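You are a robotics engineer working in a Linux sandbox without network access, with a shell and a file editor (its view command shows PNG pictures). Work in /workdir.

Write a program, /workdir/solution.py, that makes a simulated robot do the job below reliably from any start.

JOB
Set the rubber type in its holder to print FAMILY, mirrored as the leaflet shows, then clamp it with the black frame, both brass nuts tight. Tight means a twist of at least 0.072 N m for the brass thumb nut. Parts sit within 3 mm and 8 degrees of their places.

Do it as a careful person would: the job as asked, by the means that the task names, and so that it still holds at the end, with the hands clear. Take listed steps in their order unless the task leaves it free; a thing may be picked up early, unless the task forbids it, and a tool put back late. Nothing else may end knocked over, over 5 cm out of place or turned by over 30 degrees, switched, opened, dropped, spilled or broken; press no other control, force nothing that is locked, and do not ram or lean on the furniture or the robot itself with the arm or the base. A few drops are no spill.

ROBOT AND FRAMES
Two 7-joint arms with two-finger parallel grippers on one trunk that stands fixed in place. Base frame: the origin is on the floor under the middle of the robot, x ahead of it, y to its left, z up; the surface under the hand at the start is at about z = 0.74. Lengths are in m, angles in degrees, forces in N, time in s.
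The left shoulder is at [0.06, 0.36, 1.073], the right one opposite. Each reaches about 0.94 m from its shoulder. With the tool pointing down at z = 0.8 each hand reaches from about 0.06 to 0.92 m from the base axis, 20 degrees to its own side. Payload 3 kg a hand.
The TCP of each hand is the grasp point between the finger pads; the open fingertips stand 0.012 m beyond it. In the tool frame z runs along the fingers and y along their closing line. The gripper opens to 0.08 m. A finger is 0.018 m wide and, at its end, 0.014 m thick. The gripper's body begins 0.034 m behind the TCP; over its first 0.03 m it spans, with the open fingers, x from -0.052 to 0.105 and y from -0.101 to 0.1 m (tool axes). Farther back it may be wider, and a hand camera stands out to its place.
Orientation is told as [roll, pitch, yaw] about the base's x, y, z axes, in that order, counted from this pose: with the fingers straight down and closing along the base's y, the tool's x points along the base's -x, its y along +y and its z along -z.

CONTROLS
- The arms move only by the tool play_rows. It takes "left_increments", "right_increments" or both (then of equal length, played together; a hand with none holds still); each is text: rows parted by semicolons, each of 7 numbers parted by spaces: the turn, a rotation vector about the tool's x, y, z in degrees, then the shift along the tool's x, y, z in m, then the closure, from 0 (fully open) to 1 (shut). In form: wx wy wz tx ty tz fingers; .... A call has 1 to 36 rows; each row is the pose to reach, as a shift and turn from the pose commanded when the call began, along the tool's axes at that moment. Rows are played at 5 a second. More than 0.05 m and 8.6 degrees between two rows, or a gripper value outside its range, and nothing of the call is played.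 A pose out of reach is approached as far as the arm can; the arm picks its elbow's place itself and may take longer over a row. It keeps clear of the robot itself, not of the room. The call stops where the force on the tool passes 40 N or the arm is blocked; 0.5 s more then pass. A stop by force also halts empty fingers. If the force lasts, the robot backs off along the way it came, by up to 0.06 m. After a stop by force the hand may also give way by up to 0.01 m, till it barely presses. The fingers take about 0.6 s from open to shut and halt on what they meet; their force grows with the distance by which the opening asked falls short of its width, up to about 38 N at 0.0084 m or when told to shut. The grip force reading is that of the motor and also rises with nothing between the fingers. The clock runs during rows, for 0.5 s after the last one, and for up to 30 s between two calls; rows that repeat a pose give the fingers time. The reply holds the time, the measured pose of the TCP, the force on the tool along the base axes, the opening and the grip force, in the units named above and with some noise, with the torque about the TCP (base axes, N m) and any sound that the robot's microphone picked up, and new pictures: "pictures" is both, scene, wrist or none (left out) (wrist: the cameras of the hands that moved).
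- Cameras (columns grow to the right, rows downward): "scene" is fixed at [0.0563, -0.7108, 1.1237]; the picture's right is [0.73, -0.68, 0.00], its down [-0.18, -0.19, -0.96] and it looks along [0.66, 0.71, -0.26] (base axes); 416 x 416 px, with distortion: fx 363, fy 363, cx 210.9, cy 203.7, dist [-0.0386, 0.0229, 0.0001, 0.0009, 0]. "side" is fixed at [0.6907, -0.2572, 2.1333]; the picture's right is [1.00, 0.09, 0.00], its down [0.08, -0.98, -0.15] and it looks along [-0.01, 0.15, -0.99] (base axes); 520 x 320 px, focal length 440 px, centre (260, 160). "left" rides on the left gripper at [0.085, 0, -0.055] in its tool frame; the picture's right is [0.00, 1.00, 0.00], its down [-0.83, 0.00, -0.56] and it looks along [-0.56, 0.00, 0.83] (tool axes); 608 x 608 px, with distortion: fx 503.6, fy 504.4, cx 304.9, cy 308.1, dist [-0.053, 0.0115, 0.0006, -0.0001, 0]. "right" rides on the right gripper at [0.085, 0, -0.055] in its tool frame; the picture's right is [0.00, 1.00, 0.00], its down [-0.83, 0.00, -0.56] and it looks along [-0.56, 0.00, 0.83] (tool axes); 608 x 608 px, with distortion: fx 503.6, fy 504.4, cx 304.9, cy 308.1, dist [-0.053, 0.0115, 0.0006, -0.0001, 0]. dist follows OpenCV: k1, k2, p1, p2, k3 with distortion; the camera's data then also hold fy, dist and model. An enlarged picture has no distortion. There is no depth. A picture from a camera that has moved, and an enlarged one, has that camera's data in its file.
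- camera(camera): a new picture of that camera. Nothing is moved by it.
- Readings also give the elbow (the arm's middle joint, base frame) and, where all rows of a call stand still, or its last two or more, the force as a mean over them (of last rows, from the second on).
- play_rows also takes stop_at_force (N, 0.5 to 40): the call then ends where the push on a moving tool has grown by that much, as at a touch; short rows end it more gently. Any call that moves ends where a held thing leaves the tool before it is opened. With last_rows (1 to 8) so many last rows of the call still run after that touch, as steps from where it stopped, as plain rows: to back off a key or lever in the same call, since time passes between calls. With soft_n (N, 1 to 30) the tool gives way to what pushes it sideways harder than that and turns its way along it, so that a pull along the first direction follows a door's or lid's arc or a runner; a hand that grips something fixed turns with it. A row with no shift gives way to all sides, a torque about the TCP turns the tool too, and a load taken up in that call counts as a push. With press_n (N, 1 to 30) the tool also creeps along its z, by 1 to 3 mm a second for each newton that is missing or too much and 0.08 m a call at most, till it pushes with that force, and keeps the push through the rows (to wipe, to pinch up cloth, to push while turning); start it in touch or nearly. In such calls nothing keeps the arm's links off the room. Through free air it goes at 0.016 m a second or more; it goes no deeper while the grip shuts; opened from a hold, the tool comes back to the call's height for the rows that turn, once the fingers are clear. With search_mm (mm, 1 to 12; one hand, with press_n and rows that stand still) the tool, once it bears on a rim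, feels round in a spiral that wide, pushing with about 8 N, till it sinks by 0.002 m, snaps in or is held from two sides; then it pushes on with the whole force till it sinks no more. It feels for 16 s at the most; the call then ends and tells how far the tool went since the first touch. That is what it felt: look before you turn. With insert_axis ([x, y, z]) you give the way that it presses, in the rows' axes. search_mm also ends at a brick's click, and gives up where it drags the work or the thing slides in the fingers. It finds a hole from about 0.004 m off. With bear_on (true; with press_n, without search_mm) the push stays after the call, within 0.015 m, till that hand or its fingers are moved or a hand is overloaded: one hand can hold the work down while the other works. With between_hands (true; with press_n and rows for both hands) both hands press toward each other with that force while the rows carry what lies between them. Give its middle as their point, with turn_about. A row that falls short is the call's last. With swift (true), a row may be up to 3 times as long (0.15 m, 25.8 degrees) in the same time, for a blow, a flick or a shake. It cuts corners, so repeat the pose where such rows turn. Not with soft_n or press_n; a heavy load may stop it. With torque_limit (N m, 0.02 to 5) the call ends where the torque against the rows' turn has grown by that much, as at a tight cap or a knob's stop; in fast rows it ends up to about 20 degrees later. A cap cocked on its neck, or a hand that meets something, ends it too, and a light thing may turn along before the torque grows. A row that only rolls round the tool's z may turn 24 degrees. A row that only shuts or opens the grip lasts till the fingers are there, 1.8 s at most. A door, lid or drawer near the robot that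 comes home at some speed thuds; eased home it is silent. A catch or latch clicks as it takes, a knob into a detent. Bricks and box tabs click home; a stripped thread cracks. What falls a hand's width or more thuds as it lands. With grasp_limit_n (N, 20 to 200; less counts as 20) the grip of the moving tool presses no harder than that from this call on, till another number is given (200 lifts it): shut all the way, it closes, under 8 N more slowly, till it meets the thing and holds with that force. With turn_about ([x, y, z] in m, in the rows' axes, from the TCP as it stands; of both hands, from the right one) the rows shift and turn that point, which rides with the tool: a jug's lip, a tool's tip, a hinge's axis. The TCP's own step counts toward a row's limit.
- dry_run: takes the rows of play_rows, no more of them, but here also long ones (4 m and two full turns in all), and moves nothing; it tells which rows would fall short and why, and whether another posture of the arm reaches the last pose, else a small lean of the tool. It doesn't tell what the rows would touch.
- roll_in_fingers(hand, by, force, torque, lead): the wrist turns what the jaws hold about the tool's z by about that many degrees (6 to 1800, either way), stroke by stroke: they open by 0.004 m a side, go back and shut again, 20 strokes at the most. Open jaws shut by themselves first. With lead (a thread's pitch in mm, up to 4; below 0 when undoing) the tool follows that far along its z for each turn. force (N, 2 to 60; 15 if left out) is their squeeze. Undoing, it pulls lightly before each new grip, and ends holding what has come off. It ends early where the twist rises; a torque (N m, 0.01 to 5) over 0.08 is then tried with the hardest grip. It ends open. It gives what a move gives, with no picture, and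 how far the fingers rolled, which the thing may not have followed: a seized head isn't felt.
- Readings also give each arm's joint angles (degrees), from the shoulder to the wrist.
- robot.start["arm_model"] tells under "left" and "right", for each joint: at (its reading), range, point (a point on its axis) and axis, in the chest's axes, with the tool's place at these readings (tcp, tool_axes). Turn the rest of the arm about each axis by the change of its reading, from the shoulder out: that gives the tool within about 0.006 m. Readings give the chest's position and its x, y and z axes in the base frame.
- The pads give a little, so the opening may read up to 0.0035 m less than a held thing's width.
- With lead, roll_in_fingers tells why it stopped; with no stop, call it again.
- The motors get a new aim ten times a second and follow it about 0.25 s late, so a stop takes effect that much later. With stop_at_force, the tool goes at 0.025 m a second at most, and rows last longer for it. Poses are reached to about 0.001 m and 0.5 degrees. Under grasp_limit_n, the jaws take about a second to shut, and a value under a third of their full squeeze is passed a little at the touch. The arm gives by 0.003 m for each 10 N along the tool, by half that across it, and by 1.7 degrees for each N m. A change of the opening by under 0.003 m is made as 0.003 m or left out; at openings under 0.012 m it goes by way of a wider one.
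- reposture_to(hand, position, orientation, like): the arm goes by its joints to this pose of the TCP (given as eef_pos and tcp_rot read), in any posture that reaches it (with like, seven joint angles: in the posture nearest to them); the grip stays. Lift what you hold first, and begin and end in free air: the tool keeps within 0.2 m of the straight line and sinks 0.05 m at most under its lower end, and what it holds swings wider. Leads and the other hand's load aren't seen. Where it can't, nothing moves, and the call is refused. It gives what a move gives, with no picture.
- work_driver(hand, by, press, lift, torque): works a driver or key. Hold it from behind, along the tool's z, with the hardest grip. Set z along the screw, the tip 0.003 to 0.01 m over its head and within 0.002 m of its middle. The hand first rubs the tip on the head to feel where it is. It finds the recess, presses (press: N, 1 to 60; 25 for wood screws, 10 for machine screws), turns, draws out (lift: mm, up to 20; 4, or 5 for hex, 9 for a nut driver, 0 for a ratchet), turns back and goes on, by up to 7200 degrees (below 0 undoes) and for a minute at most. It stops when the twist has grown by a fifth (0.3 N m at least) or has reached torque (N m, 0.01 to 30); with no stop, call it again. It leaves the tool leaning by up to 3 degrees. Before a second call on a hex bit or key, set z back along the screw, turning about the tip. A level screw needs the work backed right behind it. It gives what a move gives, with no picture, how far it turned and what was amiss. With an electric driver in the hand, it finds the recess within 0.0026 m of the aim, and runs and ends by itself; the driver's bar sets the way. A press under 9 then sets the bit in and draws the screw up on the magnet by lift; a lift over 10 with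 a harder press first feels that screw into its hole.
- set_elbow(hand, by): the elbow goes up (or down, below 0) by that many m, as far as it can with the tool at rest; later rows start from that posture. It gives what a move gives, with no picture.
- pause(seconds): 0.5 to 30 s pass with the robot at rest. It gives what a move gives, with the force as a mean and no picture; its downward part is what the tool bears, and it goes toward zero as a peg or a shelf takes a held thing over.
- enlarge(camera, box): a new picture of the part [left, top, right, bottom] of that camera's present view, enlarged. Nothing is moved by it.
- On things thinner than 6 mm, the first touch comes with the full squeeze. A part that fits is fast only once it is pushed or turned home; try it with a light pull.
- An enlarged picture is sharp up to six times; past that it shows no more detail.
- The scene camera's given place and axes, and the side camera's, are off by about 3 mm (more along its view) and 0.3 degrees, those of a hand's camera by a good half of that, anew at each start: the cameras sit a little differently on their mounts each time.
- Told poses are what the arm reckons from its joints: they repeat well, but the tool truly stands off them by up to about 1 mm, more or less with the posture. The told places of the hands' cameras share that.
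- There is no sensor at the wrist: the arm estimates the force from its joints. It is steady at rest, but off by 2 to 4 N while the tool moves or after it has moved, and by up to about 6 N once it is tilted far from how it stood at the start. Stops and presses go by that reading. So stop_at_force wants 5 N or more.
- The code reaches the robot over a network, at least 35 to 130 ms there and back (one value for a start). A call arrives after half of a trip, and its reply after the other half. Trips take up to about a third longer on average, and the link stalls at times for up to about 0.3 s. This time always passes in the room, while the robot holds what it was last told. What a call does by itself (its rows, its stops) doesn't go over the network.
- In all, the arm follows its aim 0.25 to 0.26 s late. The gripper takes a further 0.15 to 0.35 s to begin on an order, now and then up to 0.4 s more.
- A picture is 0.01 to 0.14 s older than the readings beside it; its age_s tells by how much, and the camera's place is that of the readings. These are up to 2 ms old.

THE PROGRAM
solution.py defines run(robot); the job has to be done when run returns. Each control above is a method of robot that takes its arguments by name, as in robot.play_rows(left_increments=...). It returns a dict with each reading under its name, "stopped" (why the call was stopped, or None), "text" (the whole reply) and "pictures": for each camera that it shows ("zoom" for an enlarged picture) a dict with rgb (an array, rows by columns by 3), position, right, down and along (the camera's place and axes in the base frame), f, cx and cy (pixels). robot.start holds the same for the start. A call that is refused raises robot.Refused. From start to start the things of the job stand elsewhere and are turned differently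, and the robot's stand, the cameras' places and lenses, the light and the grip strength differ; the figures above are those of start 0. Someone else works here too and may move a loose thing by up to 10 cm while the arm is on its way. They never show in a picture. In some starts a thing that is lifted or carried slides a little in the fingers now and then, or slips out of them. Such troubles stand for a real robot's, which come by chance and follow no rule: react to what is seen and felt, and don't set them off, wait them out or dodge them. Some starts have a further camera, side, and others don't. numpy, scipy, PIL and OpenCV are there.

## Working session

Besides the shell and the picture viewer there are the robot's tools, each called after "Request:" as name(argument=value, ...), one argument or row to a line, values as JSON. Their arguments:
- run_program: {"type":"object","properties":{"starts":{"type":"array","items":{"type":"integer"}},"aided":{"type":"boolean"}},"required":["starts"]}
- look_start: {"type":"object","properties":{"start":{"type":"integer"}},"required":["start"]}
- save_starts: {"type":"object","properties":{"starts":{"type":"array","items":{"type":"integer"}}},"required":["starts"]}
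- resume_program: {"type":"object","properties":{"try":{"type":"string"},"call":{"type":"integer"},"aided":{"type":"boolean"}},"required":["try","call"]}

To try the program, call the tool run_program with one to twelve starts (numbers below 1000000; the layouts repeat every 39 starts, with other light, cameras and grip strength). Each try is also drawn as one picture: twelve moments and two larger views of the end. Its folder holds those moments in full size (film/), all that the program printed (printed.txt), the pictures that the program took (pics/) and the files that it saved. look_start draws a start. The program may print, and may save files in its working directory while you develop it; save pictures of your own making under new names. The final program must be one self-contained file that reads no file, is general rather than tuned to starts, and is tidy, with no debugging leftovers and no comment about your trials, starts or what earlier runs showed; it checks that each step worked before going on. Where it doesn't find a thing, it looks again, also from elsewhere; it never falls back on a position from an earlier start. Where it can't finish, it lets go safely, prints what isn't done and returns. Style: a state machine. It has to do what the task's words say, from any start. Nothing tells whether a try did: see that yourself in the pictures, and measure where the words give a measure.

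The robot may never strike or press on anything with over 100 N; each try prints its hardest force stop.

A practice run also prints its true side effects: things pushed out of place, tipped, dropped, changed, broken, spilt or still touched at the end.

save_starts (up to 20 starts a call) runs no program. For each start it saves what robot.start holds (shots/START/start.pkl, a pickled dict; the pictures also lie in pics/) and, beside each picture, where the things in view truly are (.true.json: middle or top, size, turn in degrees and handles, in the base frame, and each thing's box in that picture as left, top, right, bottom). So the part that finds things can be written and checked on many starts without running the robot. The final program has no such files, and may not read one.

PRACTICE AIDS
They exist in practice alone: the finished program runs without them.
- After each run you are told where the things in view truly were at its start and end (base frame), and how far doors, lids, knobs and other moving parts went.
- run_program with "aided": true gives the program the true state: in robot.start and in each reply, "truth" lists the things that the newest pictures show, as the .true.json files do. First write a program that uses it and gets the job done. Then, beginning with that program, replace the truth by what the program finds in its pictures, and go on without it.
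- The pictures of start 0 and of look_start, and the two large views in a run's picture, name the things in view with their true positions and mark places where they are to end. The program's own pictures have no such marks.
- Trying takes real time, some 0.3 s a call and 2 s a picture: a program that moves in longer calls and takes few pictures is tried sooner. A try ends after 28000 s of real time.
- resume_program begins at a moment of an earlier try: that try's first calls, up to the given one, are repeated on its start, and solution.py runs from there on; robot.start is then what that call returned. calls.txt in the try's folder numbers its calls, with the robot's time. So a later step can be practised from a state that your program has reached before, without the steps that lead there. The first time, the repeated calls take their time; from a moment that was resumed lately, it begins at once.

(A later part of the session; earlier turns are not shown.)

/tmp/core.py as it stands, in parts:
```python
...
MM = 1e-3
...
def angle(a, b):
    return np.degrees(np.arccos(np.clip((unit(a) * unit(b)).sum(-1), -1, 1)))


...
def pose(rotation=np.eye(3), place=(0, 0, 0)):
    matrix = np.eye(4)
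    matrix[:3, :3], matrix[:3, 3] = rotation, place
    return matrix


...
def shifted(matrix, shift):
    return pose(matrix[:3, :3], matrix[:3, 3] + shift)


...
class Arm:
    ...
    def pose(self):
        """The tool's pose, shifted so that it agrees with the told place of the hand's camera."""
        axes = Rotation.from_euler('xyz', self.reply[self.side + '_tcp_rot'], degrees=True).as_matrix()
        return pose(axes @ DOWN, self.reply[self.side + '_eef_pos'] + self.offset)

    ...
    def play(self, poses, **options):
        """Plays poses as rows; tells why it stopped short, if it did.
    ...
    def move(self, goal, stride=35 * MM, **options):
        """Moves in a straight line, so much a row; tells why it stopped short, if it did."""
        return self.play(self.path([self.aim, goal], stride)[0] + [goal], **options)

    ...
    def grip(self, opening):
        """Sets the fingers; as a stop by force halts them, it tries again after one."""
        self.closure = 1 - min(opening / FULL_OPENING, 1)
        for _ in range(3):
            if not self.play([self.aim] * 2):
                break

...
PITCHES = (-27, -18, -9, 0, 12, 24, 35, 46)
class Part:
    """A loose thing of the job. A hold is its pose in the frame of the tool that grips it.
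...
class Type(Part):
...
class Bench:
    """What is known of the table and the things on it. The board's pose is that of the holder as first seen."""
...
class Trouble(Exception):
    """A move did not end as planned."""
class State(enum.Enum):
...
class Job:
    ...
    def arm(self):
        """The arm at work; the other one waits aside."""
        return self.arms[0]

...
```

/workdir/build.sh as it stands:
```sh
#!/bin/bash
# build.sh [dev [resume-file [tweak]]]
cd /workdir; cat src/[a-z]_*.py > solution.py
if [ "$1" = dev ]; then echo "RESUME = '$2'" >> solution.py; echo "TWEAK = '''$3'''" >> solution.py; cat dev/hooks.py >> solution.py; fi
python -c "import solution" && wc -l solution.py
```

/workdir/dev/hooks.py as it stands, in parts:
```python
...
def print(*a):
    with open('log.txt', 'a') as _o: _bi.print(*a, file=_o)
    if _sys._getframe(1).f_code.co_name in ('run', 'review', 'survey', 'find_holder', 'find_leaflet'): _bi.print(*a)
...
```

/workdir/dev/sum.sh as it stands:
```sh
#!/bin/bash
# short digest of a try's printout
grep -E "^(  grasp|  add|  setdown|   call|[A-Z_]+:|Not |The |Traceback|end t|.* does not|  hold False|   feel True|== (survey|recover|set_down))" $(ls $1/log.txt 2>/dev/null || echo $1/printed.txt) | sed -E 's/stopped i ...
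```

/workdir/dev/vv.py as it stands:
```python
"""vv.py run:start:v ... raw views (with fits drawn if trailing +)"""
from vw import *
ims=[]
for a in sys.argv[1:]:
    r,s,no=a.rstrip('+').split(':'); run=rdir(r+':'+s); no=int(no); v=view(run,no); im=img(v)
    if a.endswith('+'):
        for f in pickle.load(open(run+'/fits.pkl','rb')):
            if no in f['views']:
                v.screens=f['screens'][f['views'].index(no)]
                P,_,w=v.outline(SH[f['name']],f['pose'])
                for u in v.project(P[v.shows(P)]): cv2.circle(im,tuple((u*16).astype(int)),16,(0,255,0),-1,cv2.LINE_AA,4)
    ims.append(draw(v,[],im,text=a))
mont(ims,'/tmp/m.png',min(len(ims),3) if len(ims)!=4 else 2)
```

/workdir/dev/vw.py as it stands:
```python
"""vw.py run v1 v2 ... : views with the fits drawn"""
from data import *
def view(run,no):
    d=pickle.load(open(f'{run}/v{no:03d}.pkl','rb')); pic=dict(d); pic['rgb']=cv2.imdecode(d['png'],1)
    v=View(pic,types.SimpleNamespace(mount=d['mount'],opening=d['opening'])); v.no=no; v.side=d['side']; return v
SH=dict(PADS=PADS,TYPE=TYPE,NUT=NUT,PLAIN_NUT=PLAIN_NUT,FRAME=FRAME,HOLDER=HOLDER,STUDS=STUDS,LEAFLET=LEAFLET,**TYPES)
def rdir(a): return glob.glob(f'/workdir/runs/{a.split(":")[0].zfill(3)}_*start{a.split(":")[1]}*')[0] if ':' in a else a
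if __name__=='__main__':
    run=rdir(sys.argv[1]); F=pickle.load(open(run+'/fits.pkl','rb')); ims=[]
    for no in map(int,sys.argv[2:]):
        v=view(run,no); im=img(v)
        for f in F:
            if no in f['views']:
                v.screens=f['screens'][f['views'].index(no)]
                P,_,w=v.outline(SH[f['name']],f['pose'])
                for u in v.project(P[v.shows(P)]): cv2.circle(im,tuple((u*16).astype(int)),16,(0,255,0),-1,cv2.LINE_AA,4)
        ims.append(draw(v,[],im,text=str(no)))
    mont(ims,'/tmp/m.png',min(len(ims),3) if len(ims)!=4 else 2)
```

Request:
resume_program(
  try="032_start95",
  call=131,
)

```text
start 95: the program ran to its end; ended at 1075 s after 250 calls; force stops 0; side effects: none; picture: runs/036_start95/film.png
truly, at the start (base frame, m): rubber type f middle [0.688, 0.135, 0.765], turned -3.0 degrees; rubber type a middle [0.652, -0.348, 0.765], turned -15.0 degrees; rubber type m middle [0.584, 0.108, 0.765], turned 122.0 degrees; rubber type i middle [0.62, -0.289, 0.765], turned 26.0 degrees; rubber type l middle [0.759, 0.234, 0.765], turned -105.0 degrees; rubber type y middle [0.689, -0.236, 0.765], turned 80.0 degrees; black clamp frame middle [0.715, -0.034, 0.753], turned 101.0 degrees; brass thumb nut middle [0.63, 0.13, 0.754], turned -90.0 degrees; brass thumb nut middle [0.56, -0.257, 0.754], turned 90.0 degrees; metal type holder middle [0.615, -0.07, 0.764], turned -90.0 degrees; rubber type board middle [0.64, -0.07, 0.748], turned -90.0 degrees; word stamp leaflet middle [0.902, -0.095, 0.873], turned -91.0 degrees
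truly, at the end (base frame, m): rubber type f middle [0.614, -0.136, 0.774], turned -90.0 degrees; rubber type a middle [0.614, -0.11, 0.774], turned -90.0 degrees; rubber type m middle [0.614, -0.084, 0.774], turned -90.0 degrees; rubber type i middle [0.614, -0.058, 0.774], turned 90.0 degrees; rubber type l middle [0.615, -0.031, 0.774], turned -90.0 degrees; rubber type y middle [0.615, -0.006, 0.774], turned -90.0 degrees; black clamp frame middle [0.615, -0.07, 0.769], turned 90.0 degrees; brass thumb nut middle [0.614, -0.183, 0.778], turned 165.0 degrees; brass thumb nut middle [0.615, 0.041, 0.778], turned -49.0 degrees; red foam heart middle [0.587, -0.639, 0.754], turned -90.0 degrees; foam sticker o middle [0.59, -0.705, 0.754], turned -90.0 degrees; foam sticker f middle [0.59, -0.573, 0.754], turned -90.0 degrees; foam sticker c middle [0.668, -0.639, 0.754], turned -90.0 degrees; foam sticker n middle [0.668, -0.705, 0.754], turned -90.0 degrees; foam sticker p middle [0.668, -0.573, 0.754], turned -90.0 degrees; foam sticker u middle [0.746, -0.639, 0.754], turned -90.0 degrees
M is no longer in its place.
LIFT: stopped in row 5 (right hand): the held thing left the tool; the commanded pose is now the measured one
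The type is set and clamped.
end t 1075.0 views 109 troubles 1
```

```bash
cd /workdir; dev/sum.sh runs/036_start95 150 | head -70; ./build.sh dev /workdir/runs/032_start95/s307.pkl "first[:]=[job.choose]"
```

```text
== recover t283 call131 cpu1
== survey t285 call133 cpu1
  add None [0.5043,-0.0406,0.7564] tilt94 yaw-177
== survey t317 call149 cpu13
  add M [0.614,-0.0721,0.7757] tilt63 yaw-91
  grasp M [0.614,-0.0721,0.7757] tilt63 yaw-91 -> left c7.8 [0.6139,-0.065,0.7823] y-90 p-18 r0 w36
== set_down t355 call164 cpu26
  setdown [0.4439,-0.1058,0.7664] y-105 p45 r0 tilt 0
  setdown [0.4439,-0.1082,0.7671] y-105 p42 r0 tilt 0
  add M [0.444,-0.1091,0.7564] tilt0 yaw-105
  grasp M [0.444,-0.1091,0.7564] tilt0 yaw-105 -> left c0.0 [0.444,-0.1091,0.7616] y-105 p0 r0 w36
  grasp None [0.5043,-0.0406,0.7564] tilt94 yaw-177 -> left c11.7 [0.5045,-0.0417,0.7625] y11 p-0 r-4 w37
== set_down t419 call200 cpu36
  setdown [0.4475,-0.0336,0.7572] y-0 p28 r0 tilt 90
  setdown [0.4465,-0.0335,0.7596] y-0 p25 r0 tilt 91
  add None [0.4438,-0.0336,0.7518] tilt90 yaw57
  grasp None [0.4438,-0.0336,0.7518] tilt90 yaw57 -> left c6.6 [0.4441,-0.0269,0.7578] y-93 p-27 r0 w36
  grasp I [0.4433,-0.0316,0.7511] tilt90 yaw-89 -> left c6.6 [0.4436,-0.0249,0.7571] y-93 p-27 r0 w36
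== set_down t460 call222 cpu43
  setdown [0.4445,-0.0377,0.7667] y-90 p46 r0 tilt 17
  setdown [0.4446,-0.0372,0.768] y-90 p46 r0 tilt 18
  add I [0.4447,-0.0392,0.7564] tilt0 yaw98
  grasp I [0.4447,-0.0392,0.7564] tilt0 yaw98 -> left c0.0 [0.4447,-0.0392,0.7616] y-82 p0 r0 w36
  grasp L [0.76,0.2347,0.7606] tilt0 yaw-106 -> left c0.0 [0.76,0.2347,0.7658] y-106 p0 r0 w36
   feel True err[0.2,-0.2,5.2] F[-0.5, -1.1, -0.9]
   call play_rows search -> SANK  [0.6147,-0.0315,0.7763] open 0.031 F [1.3, -0.4, -1.4]
  grasp Y [0.6885,-0.2335,0.7654] tilt0 yaw81 -> right c0.4 [0.6885,-0.2335,0.7722] y-99 p12 r0 w36
   call reposture_to  -> None  [0.581,0.6404,0.9294] open 0.042 F [0.0, 0.8, -1.5]
  grasp frame [0.7145,-0.0312,0.7537] tilt0 yaw101 -> right c1.2 [0.7222,-0.0705,0.7632] y101 p0 r0 w60
   feel True err[0.6,0.6,8.4] F[-2.4, 0.6, 1.6]
   call play_rows search -> SANK  [0.6133,-0.1083,0.7793] open 0.0455 F [-1.4, 0.4, 1.2]
  grasp nut [0.56,-0.2547,0.7554] tilt0 yaw51 -> right c0.0 [0.56,-0.2547,0.7634] y180 p0 r0 w31
   feel True err[0.,-0.2,0.9] F[-2.3, -0.4, 1.1]
   call roll_in_fingers  -> None 1020.0 [0.6131,0.0432,0.7879] open 0.032 F [-2.5, -0.5, 0.4]
   call roll_in_fingers  -> None 900.0 [0.6136,0.0438,0.7882] open 0.032 F [-1.4, 1.2, 1.6]
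   call roll_in_fingers  -> TIGHT 238.0 [0.6144,0.0433,0.7897] open 0.032 F [-1.7, 0.5, 0.3]
  grasp nut [0.632,0.1304,0.7464] tilt0 yaw-59 -> None
  grasp drag ('right', '[0.6351,0.1278,0.7638] y-0 p0 r0', '[-15.3,12.9,0.]')
   feel True err[0.4,0.4,15.] F[-2.0, -0.3, 1.1]
  add nut [0.6162,0.1434,0.7554] tilt0 yaw-24
  grasp nut [0.6162,0.1434,0.7554] tilt0 yaw-24 -> right c0.0 [0.6162,0.1434,0.7634] y180 p0 r0 w31
   call play_rows  -> the held thing left the tool  [0.6158,0.1423,0.8094] open 0.0 F [-2.2, 0.7, -1.3]
LIFT: the held thing left the tool
== recover t840 call340 cpu77
== survey t843 call342 cpu77
  add nut [0.6163,0.142,0.7554] tilt0 yaw5
  grasp nut [0.6163,0.142,0.7554] tilt0 yaw5 -> right c0.0 [0.6163,0.142,0.7634] y130 p0 r0 w31
   call roll_in_fingers  -> None 1050.0 [0.6131,-0.181,0.7885] open 0.033 F [-1.7, 1.6, 0.1]
   call roll_in_fingers  -> None 900.0 [0.6131,-0.1806,0.7884] open 0.032 F [-2.3, 0.7, 2.0]
   call roll_in_fingers  -> TIGHT 223.0 [0.6131,-0.1809,0.7887] open 0.032 F [-2.5, -0.4, 1.4]
  grasp nut [0.6131,0.043,0.78] tilt0 yaw-90 -> right c7.5 [0.6131,0.043,0.788] y30 p0 r0 w31
   call roll_in_fingers  -> TIGHT 2.0 [0.6136,0.0436,0.7878] open 0.033 F [-1.8, 0.1, 1.0]
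The type is set and clamped.
end t 1075.0 views 109 troubles 1
1858 solution.py
```

Request:
resume_program(
  try="032_start95",
  call=307,
)

```text
start 95: the program ran to its end; ended at 1751 s after 347 calls; force stops 0; side effects: none; picture: runs/037_start95/film.png
truly, at the start (base frame, m): rubber type f middle [0.688, 0.135, 0.765], turned -3.0 degrees; rubber type a middle [0.652, -0.348, 0.765], turned -15.0 degrees; rubber type m middle [0.584, 0.108, 0.765], turned 122.0 degrees; rubber type i middle [0.62, -0.289, 0.765], turned 26.0 degrees; rubber type l middle [0.759, 0.234, 0.765], turned -105.0 degrees; rubber type y middle [0.689, -0.236, 0.765], turned 80.0 degrees; black clamp frame middle [0.715, -0.034, 0.753], turned 101.0 degrees; brass thumb nut middle [0.63, 0.13, 0.754], turned -90.0 degrees; brass thumb nut middle [0.56, -0.257, 0.754], turned 90.0 degrees; metal type holder middle [0.615, -0.07, 0.764], turned -90.0 degrees; rubber type board middle [0.64, -0.07, 0.748], turned -90.0 degrees; word stamp leaflet middle [0.902, -0.095, 0.873], turned -91.0 degrees
truly, at the end (base frame, m): rubber type f middle [0.621, -0.151, 0.76], turned -34.0 degrees; rubber type a middle [0.45, -0.035, 0.754], turned -43.0 degrees; rubber type m middle [0.779, -0.185, 0.756], turned -97.0 degrees; rubber type i middle [0.492, -0.387, 0.751], turned 78.0 degrees; rubber type l middle [0.755, 0.237, 0.765], turned -106.0 degrees; rubber type y middle [0.691, -0.238, 0.765], turned 100.0 degrees; black clamp frame middle [0.712, -0.031, 0.753], turned 101.0 degrees; brass thumb nut middle [0.627, 0.133, 0.754], turned -90.0 degrees; brass thumb nut middle [0.557, -0.254, 0.754], turned 90.0 degrees; red foam heart middle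 [0.587, -0.639, 0.754], turned -90.0 degrees; foam sticker o middle [0.59, -0.705, 0.754], turned -90.0 degrees; foam sticker f middle [0.59, -0.573, 0.754], turned -90.0 degrees; foam sticker c middle [0.668, -0.639, 0.754], turned -90.0 degrees; foam sticker n middle [0.668, -0.705, 0.754], turned -90.0 degrees; foam sticker p middle [0.668, -0.573, 0.754], turned -90.0 degrees; foam sticker u middle [0.746, -0.639, 0.754], turned -90.0 degrees
Y is no longer in its place.
A is no longer in its place.
F is no longer in its place.
I is no longer in its place.
L is no longer in its place.
Not every part was found.
Not in place: F, A, M, I, L, Y, frame, nut, nut.
end t 1751.2 views 248 troubles 0
```

```bash
cd /workdir; dev/sum.sh runs/037_start95 150 | head -50; ./build.sh dev /workdir/runs/032_start95/s355.pkl "first[:]=[job.choose]"
```

```text
  grasp None [0.6154,-0.082,0.7771] tilt90 yaw-11 -> left c10.3 [0.6154,-0.0768,0.7821] y-80 p-18 r0 w42
== survey t718 call310 cpu2
  add Y [0.6907,-0.2359,0.7654] tilt0 yaw100
== survey t801 call347 cpu26
  add L [0.7558,0.2372,0.7654] tilt0 yaw-106
  add None [0.711,-0.1869,0.7647] tilt101 yaw96
  add M [0.7786,-0.1831,0.7564] tilt0 yaw-97
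  add None [0.4913,-0.3846,0.7518] tilt90 yaw-102
   call reposture_to  -> None  [0.5787,-0.6385,0.9305] open 0.08 F [-1.8, 1.3, 0.0]
Not every part was found.
  grasp None [0.4913,-0.3846,0.7518] tilt90 yaw-102 -> right c6.6 [0.4902,-0.3912,0.7578] y80 p-27 r0 w36
  grasp None [0.711,-0.1869,0.7647] tilt101 yaw96 -> right c11.9 [0.7099,-0.187,0.7669] y-84 p0 r-6 w39
== set_down t1604 call593 cpu508
  setdown [0.4445,-0.0336,0.7584] y-45 p0 r0 tilt 90
  setdown [0.4439,-0.0323,0.7593] y-45 p-1 r0 tilt 91
  add None [0.4489,-0.0328,0.7557] tilt101 yaw137
  grasp None [0.4489,-0.0328,0.7557] tilt101 yaw137 -> right c7.8 [0.4523,-0.0291,0.7617] y-133 p-27 r0 w31
== survey t1630 call605 cpu514
  add F [0.6205,-0.149,0.7608] tilt90 yaw-82
  grasp F [0.6205,-0.149,0.7608] tilt90 yaw-82 -> right c12.7 [0.6213,-0.1495,0.7638] y40 p0 r0 w41
   feel True err[-0.6,-0.4,4.8] F[-1.7, 0.9, 0.7]
  add F [0.6202,-0.1488,0.7608] tilt90 yaw-66
  grasp F [0.6202,-0.1488,0.7608] tilt90 yaw-66 -> left c13.0 [0.621,-0.1494,0.7638] y-140 p0 r0 w41
   call reposture_to  -> None  [0.579,-0.6386,0.9306] open 0.08 F [-1.5, 0.5, -0.4]
   feel True err[0.,-0.3,3.3] F[-1.5, 0.7, 3.2]
  add F [0.622,-0.1508,0.7608] tilt90 yaw-52
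  grasp F [0.622,-0.1508,0.7608] tilt90 yaw-52 -> left c13.7 [0.6227,-0.1514,0.7658] y40 p24 r0 w41
   feel True err[1.,0.,3.1] F[0.3, -0.1, 0.7]
  add F [0.6223,-0.1509,0.7608] tilt90 yaw-50
  grasp F [0.6223,-0.1509,0.7608] tilt90 yaw-50 -> left c15.1 [0.623,-0.1515,0.7658] y-140 p24 r0 w41
   feel True err[-0.9,-1.6,4.2] F[0.5, 1.1, -0.1]
  add F [0.6222,-0.1509,0.7608] tilt90 yaw-55
   call reposture_to  -> None  [0.5815,0.64,0.9292] open 0.08 F [0.5, -0.5, 0.0]
Not in place: F, A, M, I, L, Y, frame, nut, nut.
end t 1751.2 views 248 troubles 0
1858 solution.py
```

Request:
resume_program(
  try="032_start95",
  call=355,
)

```text
start 95: the program ran to its end; ended at 1149 s after 107 calls; force stops 0; side effects: none; picture: runs/038_start95/film.png
truly, at the start (base frame, m): rubber type f middle [0.688, 0.135, 0.765], turned -3.0 degrees; rubber type a middle [0.652, -0.348, 0.765], turned -15.0 degrees; rubber type m middle [0.584, 0.108, 0.765], turned 122.0 degrees; rubber type i middle [0.62, -0.289, 0.765], turned 26.0 degrees; rubber type l middle [0.759, 0.234, 0.765], turned -105.0 degrees; rubber type y middle [0.689, -0.236, 0.765], turned 80.0 degrees; black clamp frame middle [0.715, -0.034, 0.753], turned 101.0 degrees; brass thumb nut middle [0.63, 0.13, 0.754], turned -90.0 degrees; brass thumb nut middle [0.56, -0.257, 0.754], turned 90.0 degrees; metal type holder middle [0.615, -0.07, 0.764], turned -90.0 degrees; rubber type board middle [0.64, -0.07, 0.748], turned -90.0 degrees; word stamp leaflet middle [0.902, -0.095, 0.873], turned -91.0 degrees
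truly, at the end (base frame, m): rubber type f middle [0.501, -0.14, 0.777], turned -151.0 degrees; rubber type a middle [0.522, -0.128, 0.775], turned -151.0 degrees; rubber type m middle [0.551, -0.114, 0.775], turned -151.0 degrees; rubber type i middle [0.486, -0.206, 0.751], turned 21.0 degrees; rubber type l middle [0.755, 0.237, 0.765], turned -106.0 degrees; rubber type y middle [0.691, -0.238, 0.765], turned 100.0 degrees; black clamp frame middle [0.712, -0.031, 0.753], turned 101.0 degrees; brass thumb nut middle [0.627, 0.133, 0.754], turned -90.0 degrees; brass thumb nut middle [0.557, -0.254, 0.754], turned 90.0 degrees; red foam heart middle [0.587, -0.639, 0.754], turned -90.0 degrees; foam sticker o middle [0.59, -0.705, 0.754], turned -90.0 degrees; foam sticker f middle [0.59, -0.573, 0.754], turned -90.0 degrees; foam sticker c middle [0.668, -0.639, 0.754], turned -90.0 degrees; foam sticker n middle [0.668, -0.705, 0.754], turned -90.0 degrees; foam sticker p middle [0.668, -0.573, 0.754], turned -90.0 degrees; foam sticker u middle [0.746, -0.639, 0.754], turned -90.0 degrees
Y is no longer in its place.
A is no longer in its place.
F is no longer in its place.
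I is no longer in its place.
L is no longer in its place.
The holder was not found.
Not in place: F, A, M, I, L, Y, frame, nut, nut.
end t 1149.1 views 157 troubles 0
```

```bash
cd /workdir; dev/sum.sh runs/038_start95 150 | head -50
```

```text
  grasp None [0.4308,-0.0287,0.7564] tilt180 yaw-134 -> right c12.0 [0.4308,-0.0287,0.7614] y136 p-27 r0 w31
== survey t846 call357 cpu1
   call reposture_to  -> None  [0.5789,-0.6386,0.9306] open 0.0796 F [-2.0, 0.3, -0.5]
  add None [0.5249,-0.1283,0.7654] tilt14 yaw-59
== survey t945 call399 cpu47
  add L [0.7562,0.2367,0.7654] tilt0 yaw-106
  add None [0.5516,-0.1139,0.7728] tilt73 yaw32
  add None [0.5022,-0.1399,0.7761] tilt18 yaw-151
  add Y [0.6905,-0.2362,0.7654] tilt0 yaw100
  add I [0.4852,-0.2034,0.7518] tilt90 yaw-158
The holder was not found.
Not in place: F, A, M, I, L, Y, frame, nut, nut.
end t 1149.1 views 157 troubles 0
```

```bash
cd /workdir; head -12 runs/037_start95/log.txt | cut -c1-160; echo; head -8 runs/038_start95/log.txt | cut -c1-160; echo; diff <(head -307 runs/032_start95/calls.txt) <(head -307 runs/037_start95/calls.txt) | head -12; cd dev; python3 vv.py 32:95:90 37:95:94 38:95:109
```

```text
== choose t706 call307 cpu1
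== reach t706 call307 cpu1
  grasp None [0.6154,-0.082,0.7771] tilt90 yaw-11 -> left c10.3 [0.6154,-0.0768,0.7821] y-80 p-18 r0 w42
   posture left [0.6131,-0.063,0.8239] y-80 p-18 r0 [13.,43.,24.,103.,-7.,25.,-44.] ik [36.,40.,1.,101.,26.,27.,-65.] elbow [0.3158, 0.265, 1.251]
   fit reach TYPE v[93] q0.14 d[0.,0.2,0.] r[0.,0.,0.1]
== survey t718 call310 cpu2
   DRIFT [-0.3,0.4,-0.4]
   fit identify Y v[98, 99] q0.91 d[0.1,0.,-0.1] r[0.,0.2,0.]
  add Y [0.6907,-0.2359,0.7654] tilt0 yaw100
== choose t763 call323 cpu21
== review t763 call323 cpu21
   best measure_holder v[100, 101] q0.11 at [0.6142,-0.0697,0.7661]

== choose t838 call355 cpu1
== reach t838 call355 cpu1
  grasp None [0.4308,-0.0287,0.7564] tilt180 yaw-134 -> right c12.0 [0.4308,-0.0287,0.7614] y136 p-27 r0 w31
   posture right [0.4458,-0.0428,0.8011] y136 p-27 r0 [-26.,44.,54.,132.,-17.,32.,-98.] ik [33.,25.,1.,130.,43.,40.,-139.] elbow [0.3169, -0.4099, 1.2689]
   fit reach TYPE v[108] q0.00 d[0.,0.,0.] r[0.,0.,0.]
== survey t846 call357 cpu1
   posture right [0.3883,-0.0524,1.0016] y30 p14 r0 [-20.,-8.,60.,132.,10.,67.,4.] ik [41.,-4.,1.,132.,3.,66.,10.] elbow [0.0791, -0.2911, 1.3919]
   call reposture_to  -> None  [0.5789,-0.6386,0.9306] open 0.0796 F [-2.0, 0.3, -0.5] T [0.02, -0.12, -0.1]

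157,245c157,245
< 157 334.3 s enlarge
< 158 343.6 s play_rows
< 159 348.6 s play_rows
< 160 348.6 s enlarge
< 161 350.4 s play_rows
< 162 350.5 s enlarge
< 163 352.2 s play_rows
< 164 354.1 s play_rows
< 165 355.5 s play_rows
< 166 357.1 s play_rows
< 167 360.6 s play_rows
```

View /tmp/m.png

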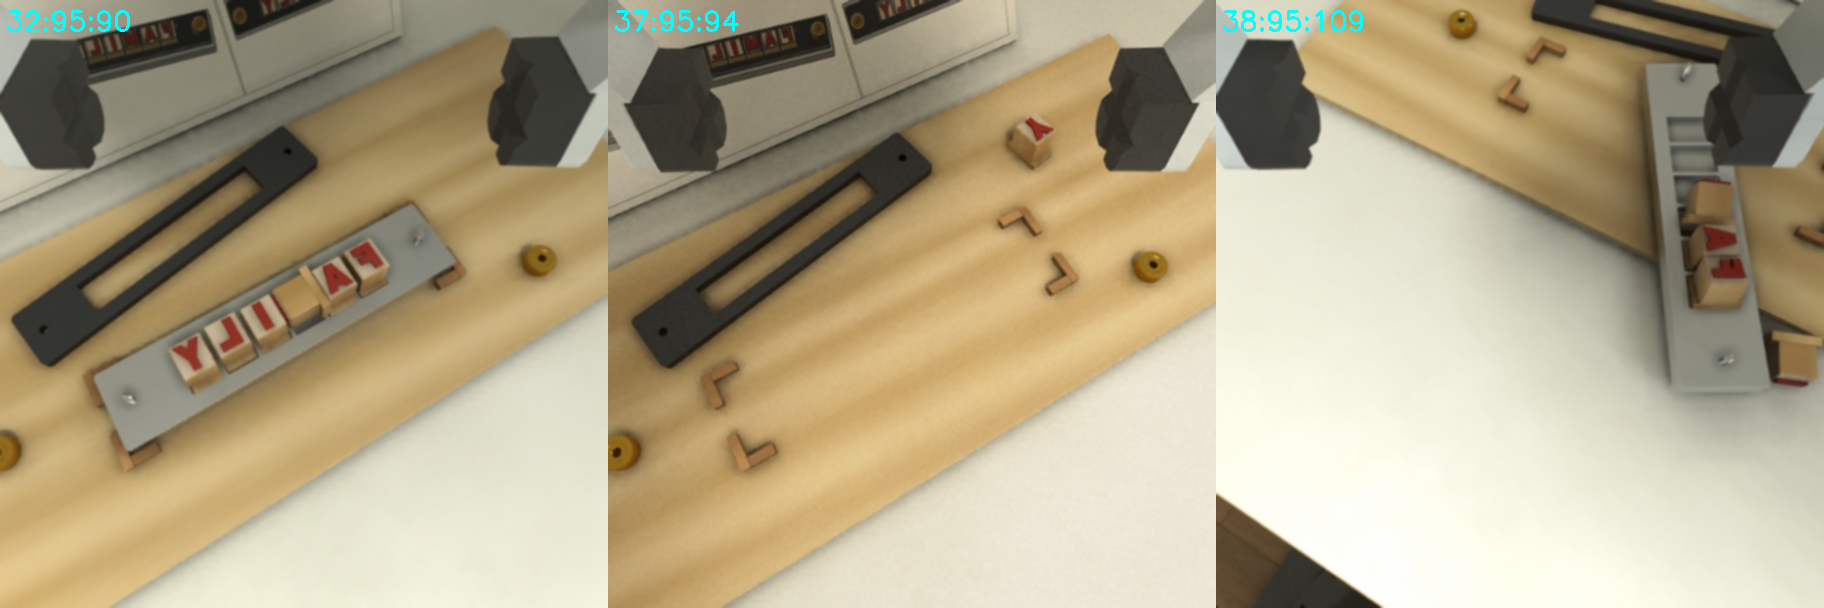

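```bash
cd /workdir; cat > dev/xflip.py <<'E'
def xflip(job):
    rest, suits, add, confirm = Part.best_rest, Type.suits, Bench.add, job.confirm
    def bad_rest(self, hold):
        ups = self.UPS @ hold[:3, :3].T
        pitch = np.arctan2(ups[:, 0], -ups[:, 2]).clip(*np.radians([PITCHES[0], PITCHES[-1]]))
        tilt = angle(ups, np.c_[np.sin(pitch), 0 * pitch, -np.cos(pitch)]) / 22
        cost = 6 * np.round(angle(self.UPS, -Z) / 90) + 2 * tilt ** 2 + 20 * (tilt > 1)
        return cost.min(), math.degrees(pitch[cost.argmin()])
    def spoil():
        Type.best_rest, Type.suits = bad_rest, lambda s, h: False
    def my_add(self, part):
        add(self, part)
        if isinstance(part, Type) and part.pose[2, 2] < -0.98:
            print('XF upside down'); Type.best_rest, Type.suits = rest, suits; job.picks = 0
    def my_confirm():
        state = confirm(); done = sum(p.home is not None for p in job.bench.parts)
        if done >= 3: return State.FINISH
        spoil(); return state
    Bench.add, job.confirm = my_add, my_confirm
    spoil()
    return State.CHOOSE
E
grep -m1 "== choose" runs/032_start80/log.txt; c=$(grep -m1 "== choose" runs/032_start80/log.txt | grep -o "call[0-9]*" | tr -d a-z); ./build.sh dev /workdir/runs/032_start80/s$(printf %03d $c).pkl "exec(open('/workdir/dev/xflip.py').read(), globals()); first[:]=[lambda job=job: xflip(job)]"; echo $c
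```

```text
== choose t151 call62 cpu54
1858 solution.py
62
```

Request:
resume_program(
  try="032_start80",
  call=62,
)

```text
start 80: the program ran to its end; ended at 855 s after 321 calls; force stops 0; side effects: none; picture: runs/039_start80/film.png
truly, at the start (base frame, m): rubber type f middle [0.784, 0.164, 0.756], turned -166.0 degrees; rubber type a middle [0.593, -0.236, 0.765], turned -171.0 degrees; rubber type m middle [0.62, 0.317, 0.765], turned -115.0 degrees; rubber type i middle [0.788, -0.135, 0.756], turned 133.0 degrees; rubber type l middle [0.752, 0.358, 0.756], turned 61.0 degrees; rubber type y middle [0.697, -0.143, 0.765], turned 41.0 degrees; black clamp frame middle [0.705, 0.146, 0.753], turned 98.0 degrees; brass thumb nut middle [0.619, 0.205, 0.754], turned 32.0 degrees; brass thumb nut middle [0.714, -0.227, 0.754], turned 24.0 degrees; metal type holder middle [0.615, 0.03, 0.764], turned -90.0 degrees; rubber type board middle [0.64, 0.03, 0.748], turned -90.0 degrees
truly, at the end (base frame, m): rubber type f middle [0.615, -0.035, 0.775], turned -90.0 degrees; rubber type a middle [0.616, -0.008, 0.775], turned -90.0 degrees; rubber type m middle [0.616, 0.017, 0.775], turned -90.0 degrees; rubber type i middle [0.788, -0.135, 0.756], turned 133.0 degrees; rubber type l middle [0.752, 0.358, 0.756], turned 61.0 degrees; rubber type y middle [0.697, -0.143, 0.765], turned 41.0 degrees; black clamp frame middle [0.705, 0.146, 0.753], turned 98.0 degrees; brass thumb nut middle [0.619, 0.205, 0.754], turned 32.0 degrees; brass thumb nut middle [0.714, -0.227, 0.754], turned 24.0 degrees; foam sticker o middle [0.59, -0.605, 0.754], turned -90.0 degrees; foam sticker n middle [0.668, -0.605, 0.754], turned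 -90.0 degrees; red foam heart middle [0.587, -0.539, 0.754], turned -90.0 degrees; foam sticker c middle [0.668, -0.539, 0.754], turned -90.0 degrees; blue foam flower middle [0.746, -0.605, 0.755], turned -90.0 degrees; foam sticker f middle [0.59, -0.473, 0.754], turned -90.0 degrees; foam sticker p middle [0.668, -0.473, 0.754], turned -90.0 degrees
Not in place: I, L, Y, frame, nut, nut.
end t 855.3 views 110 troubles 0
```

```bash
cd /workdir; d=$(ls -d runs/039_*); grep -E "^  add|^  grasp|XF|in its place|^[A-Z_]+:|Trace|Error|feel True" $d/log.txt | cut -c1-150
```

```text
  grasp F [0.7845,0.1654,0.7556] tilt0 yaw-166 -> left c13.6 [0.7845,0.1654,0.7635] y10 p-27 r0 w37
  add None [0.444,0.0181,0.751] tilt90 yaw43
  grasp None [0.444,0.0181,0.751] tilt90 yaw43 -> right c7.6 [0.4457,0.0246,0.757] y76 p-27 r0 w36
  add None [0.4397,0.0177,0.7556] tilt180 yaw-29
XF upside down
  grasp None [0.4397,0.0177,0.7556] tilt180 yaw-29 -> right c11.5 [0.4397,0.0177,0.7566] y61 p-27 r0 w31
  add None [0.4436,0.0166,0.7548] tilt101 yaw63
  grasp None [0.4436,0.0166,0.7548] tilt101 yaw63 -> right c8.4 [0.4481,0.0144,0.7608] y150 p-27 r0 w33
  grasp F [0.4441,0.0159,0.7546] tilt101 yaw-116 -> right c8.6 [0.4487,0.0137,0.7606] y150 p-27 r0 w34
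  add F [0.4406,0.0173,0.7556] tilt0 yaw-92
  grasp F [0.4406,0.0173,0.7556] tilt0 yaw-92 -> right c0.0 [0.4406,0.0173,0.7608] y88 p0 r0 w36
F is in its place.
  grasp A [0.5919,-0.2367,0.7646] tilt0 yaw-171 -> left c12.9 [0.5919,-0.2367,0.7725] y9 p-27 r0 w36
  add None [0.4412,0.0133,0.751] tilt90 yaw71
  grasp None [0.4412,0.0133,0.751] tilt90 yaw71 -> right c7.6 [0.4406,0.0199,0.757] y95 p-27 r0 w36
  add None [0.4419,0.0228,0.7556] tilt180 yaw152
XF upside down
  grasp None [0.4419,0.0228,0.7556] tilt180 yaw152 -> right c11.5 [0.4419,0.0228,0.7566] y62 p-27 r0 w31
  add None [0.4442,0.0175,0.7548] tilt101 yaw-18
  grasp None [0.4442,0.0175,0.7548] tilt101 yaw-18 -> right c7.0 [0.4427,0.0127,0.7568] y72 p-27 r0 w31
  grasp A [0.4433,0.0164,0.7545] tilt101 yaw162 -> right c7.0 [0.4418,0.0116,0.7565] y72 p-27 r0 w31
  add A [0.438,0.0171,0.7556] tilt0 yaw-105
  grasp A [0.438,0.0171,0.7556] tilt0 yaw-105 -> right c0.0 [0.438,0.0171,0.7608] y75 p0 r0 w36
A is in its place.
  grasp M [0.6199,0.3188,0.7646] tilt0 yaw-115 -> left c12.9 [0.6199,0.3188,0.7725] y-115 p-27 r0 w36
  add None [0.4469,0.0164,0.751] tilt90 yaw35
  grasp None [0.4469,0.0164,0.751] tilt90 yaw35 -> left c7.3 [0.4472,0.0098,0.757] y-88 p-27 r0 w36
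  add None [0.4533,0.0206,0.7556] tilt180 yaw-100
XF upside down
  grasp None [0.4533,0.0206,0.7556] tilt180 yaw-100 -> left c12.1 [0.4533,0.0206,0.7556] y-10 p-18 r0 w31
  add None [0.4438,0.0116,0.7548] tilt101 yaw119
  grasp None [0.4438,0.0116,0.7548] tilt101 yaw119 -> left c8.0 [0.4482,0.0141,0.7608] y-150 p-27 r0 w32
  grasp M [0.4459,0.0124,0.7544] tilt101 yaw118 -> left c8.9 [0.4504,0.0148,0.7604] y-150 p-27 r0 w32
  add M [0.4483,0.0174,0.7556] tilt0 yaw-163
  grasp M [0.4483,0.0174,0.7556] tilt0 yaw-163 -> left c0.0 [0.4483,0.0174,0.7608] y-163 p0 r0 w36
  add M [0.4451,0.0186,0.7556] tilt0 yaw-86
  grasp M [0.4451,0.0186,0.7556] tilt0 yaw-86 -> left c0.0 [0.4451,0.0186,0.7608] y-86 p0 r0 w36
M is in its place.
```

```bash
cd /workdir; cat > dev/xdrop.py <<'E'
def xdrop(job, seed, names):
    rng, seat, names = np.random.default_rng(seed), job.seat, list(names)
    def my_seat():
        if job.part.name not in names: return seat()
        names.remove(job.part.name)
        job.arm.move(shifted(job.arm.pose, [*rng.uniform(-14, 14, 1) * MM, *rng.uniform(-30, 8, 1) * MM, 0]))
        job.arm.grip(0.06); job.arm.play([job.arm.pose] * 3); job.arm.grip(0)
        raise Trouble('XDROP ' + job.part.name)
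    job.seat = my_seat
    return State.CHOOSE
E
cat > dev/drop.sh <<'E'
#!/bin/bash
cd /workdir; c=$(grep -m1 "== choose" runs/$1/log.txt | grep -o "call[0-9]*" | tr -d a-z)
./build.sh dev /workdir/runs/$1/s$(printf %03d $c).pkl "exec(open('/workdir/dev/xdrop.py').read(), globals()); first[:]=[lambda job=job: xdrop(job, $2, $3)]"; echo $c
E
chmod +x dev/drop.sh; dev/drop.sh 032_start80 1 "['A','M','I','L','Y','frame','nut','nut']"
```

```text
1858 solution.py
62
```

Request:
resume_program(
  try="032_start80",
  call=62,
)

```text
start 80: the program ran to its end; ended at 1405 s after 573 calls; force stops 0; side effects: none; picture: runs/040_start80/film.png
truly, at the start (base frame, m): rubber type f middle [0.784, 0.164, 0.756], turned -166.0 degrees; rubber type a middle [0.593, -0.236, 0.765], turned -171.0 degrees; rubber type m middle [0.62, 0.317, 0.765], turned -115.0 degrees; rubber type i middle [0.788, -0.135, 0.756], turned 133.0 degrees; rubber type l middle [0.752, 0.358, 0.756], turned 61.0 degrees; rubber type y middle [0.697, -0.143, 0.765], turned 41.0 degrees; black clamp frame middle [0.705, 0.146, 0.753], turned 98.0 degrees; brass thumb nut middle [0.619, 0.205, 0.754], turned 32.0 degrees; brass thumb nut middle [0.714, -0.227, 0.754], turned 24.0 degrees; metal type holder middle [0.615, 0.03, 0.764], turned -90.0 degrees; rubber type board middle [0.64, 0.03, 0.748], turned -90.0 degrees
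truly, at the end (base frame, m): rubber type f middle [0.615, -0.035, 0.775], turned -90.0 degrees; rubber type a middle [0.614, -0.009, 0.775], turned -91.0 degrees; rubber type m middle [0.614, 0.017, 0.775], turned -90.0 degrees; rubber type i middle [0.615, 0.043, 0.775], turned 90.0 degrees; rubber type l middle [0.614, 0.07, 0.775], turned -91.0 degrees; rubber type y middle [0.614, 0.095, 0.775], turned -90.0 degrees; black clamp frame middle [0.644, 0.023, 0.778], turned 81.0 degrees; brass thumb nut middle [0.619, 0.205, 0.754], turned 32.0 degrees; brass thumb nut middle [0.714, -0.227, 0.754], turned 24.0 degrees; foam sticker o middle [0.59, -0.605, 0.754], turned -90.0 degrees; foam sticker n middle [0.668, -0.605, 0.754], turned -90.0 degrees; red foam heart middle [0.587, -0.539, 0.754], turned -90.0 degrees; foam sticker c middle [0.668, -0.539, 0.754], turned -90.0 degrees; foam sticker f middle [0.59, -0.473, 0.754], turned -90.0 degrees; blue foam flower middle [0.746, -0.605, 0.755], turned -90.0 degrees; foam sticker p middle [0.668, -0.473, 0.754], turned -90.0 degrees
SEAT: XDROP A
SEAT: XDROP M
SEAT: XDROP I
SEAT: XDROP L
SEAT: XDROP Y
SEAT: XDROP frame
Not every part was found.
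Not every part was found.
Not every part was found.
Not in place: frame, nut, nut.
end t 1405.2 views 218 troubles 6
```

```bash
cd /workdir; d=$(ls -d runs/040_*); grep -E "^  add|-> None$|drag \(|in its place|^[A-Z_]+:|Trace|Error|feel True|^Not" $d/log.txt | cut -c1-110
```

```text
  add F [0.4447,0.0145,0.7556] tilt0 yaw-136
F is in its place.
SEAT: XDROP A
  add A [0.6154,-0.0043,0.7769] tilt32 yaw-88
   feel True err[-0.2,0.2,4.9] rot[-0.36,-0.32,-0.02] F[0.4, -0.8, -0.3]
A is in its place.
SEAT: XDROP M
  add M [0.604,0.0239,0.7793] tilt0 yaw-90
M is in its place.
  add I [0.4444,0.0848,0.7556] tilt0 yaw121
SEAT: XDROP I
  add None [0.6111,0.0672,0.7726] tilt107 yaw93
  add None [0.4487,0.0112,0.751] tilt90 yaw43
  add I [0.4425,0.0092,0.7556] tilt0 yaw89
I is in its place.
  add L [0.4454,0.015,0.7556] tilt0 yaw-75
SEAT: XDROP L
  add None [0.6027,0.084,0.7775] tilt98 yaw-165
  add L [0.4472,0.0163,0.7556] tilt0 yaw-165
L is in its place.
SEAT: XDROP Y
  add Y [0.6649,0.1031,0.7646] tilt0 yaw-162
Y is in its place.
SEAT: XDROP frame
Not every part was found.
Not every part was found.
Not every part was found.
Not in place: frame, nut, nut.
```

```bash
cd /workdir; n=$(grep -n "XDROP frame" runs/040_start80/log.txt | cut -d: -f1); sed -n "$((n-8)),$((n+22))p" runs/040_start80/log.txt | cut -c1-150; grep -l "" runs/0[23]*/log.txt | while read f; do awk -v f=$f '/^  grasp /{p=$2} /left the tool; /&&/^[A-Z]/{ if(p=="frame") print f, $1}' $f; done
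```

```text
   fit measure_holder HOLDER v[151] q0.94 d[-0.2,0.1,0.6] r[0.,0.,0.]
   fit reach FRAME v[152] q0.98 d[0.,-0.2,-0.5] r[0.1,0.,0.]
   feel False err[-0.7,0.,-0.3] rot[0.01,0.19,-0.09] F[-0.1, -0.9, 2.1]
   feel False err[-0.6,-0.1,-0.2] rot[0.01,0.19,-0.09] F[-0.6, 0.5, 1.4]
== lift t994 call481 cpu182
== bring t998 call483 cpu182
   fit measure_hold FRAME v[153] q0.94 d[-0.7,-0.4,0.] r[-0.1,-0.1,-0.1]
  hold True frame [40.4,0.,13.1] up [0.002,-0.005,-1.] open 0.0452
SEAT: XDROP frame
== recover t1005 call489 cpu182
== survey t1008 call491 cpu182
   best find_frame v[154, 155] q0.61 at [0.6104,0.0331,0.7647]
   fit find_frame FRAME v[156, 157] q0.57 d[0.4,-0.4,-0.5] r[0.2,-5.2,-0.1]
   DRIFT [0.4,0.4,0.4]
   best find_frame v[160, 161, 162, 163, 164] q0.51 at [0.6231,0.0334,0.7539]
   fit find_frame FRAME v[165, 166] q0.47 d[2.,0.5,0.3] r[-0.2,3.7,0.6]
   posture right [0.4142,-0.0049,1.0561] y30 p14 r0 [17.,1.,27.,117.,3.,75.,13.] ik [43.,1.,1.,118.,4.,75.,13.] elbow [0.126, -0.3011, 1.387]
   posture right [0.4146,0.0643,1.0563] y-30 p14 r-0 [19.,4.,27.,116.,13.,64.,71.] ik [45.,4.,1.,116.,15.,65.,69.] elbow [0.1392, -0.2921, 1.383]
   posture left [0.4138,-0.216,1.0566] y-30 p14 r0 [36.,37.,30.,70.,-10.,89.,34.] ik [56.,33.,1.,71.,6.,88.,26.] elbow [0.234, 0.1811, 1.2841]
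   DRIFT [0.6,0.,0.1]
   best find_frame v[167, 168, 169, 170, 171, 172, 173, 174, 175, 176, 177, 178] q0.48 at [0.6204,0.0292,0.7515]
Not every part was found.
== choose t1126 call545 cpu240
== review t1126 call545 cpu240
   DRIFT [0.5,-0.4,0.1]
   best measure_holder v[179, 180] q0.60 at [0.6147,0.0314,0.7638]
   fit measure_holder HOLDER v[179, 180] q0.67 d[0.2,0.1,0.1] r[0.,0.,-0.1]
   fit is_home F v[179, 180] q0.52 d[0.2,-0.2,0.] r[-1.2,0.1,-0.2]
   fit is_home A v[179, 180] q0.67 d[-0.9,-0.2,0.] r[-1.5,-0.2,0.2]
   fit is_home M v[179, 180] q0.68 d[-0.6,0.7,0.] r[1.2,1.1,0.8]
   fit is_home I v[179, 180] q0.75 d[0.4,-0.2,0.] r[0.1,-0.7,0.7]
runs/024_start45/log.txt LIFT:
runs/032_start113/log.txt LIFT:
```

```bash
cd /workdir/dev; python3 vv.py 40:80:154 40:80:156+ 40:80:157+
```

```text
(no output)
```

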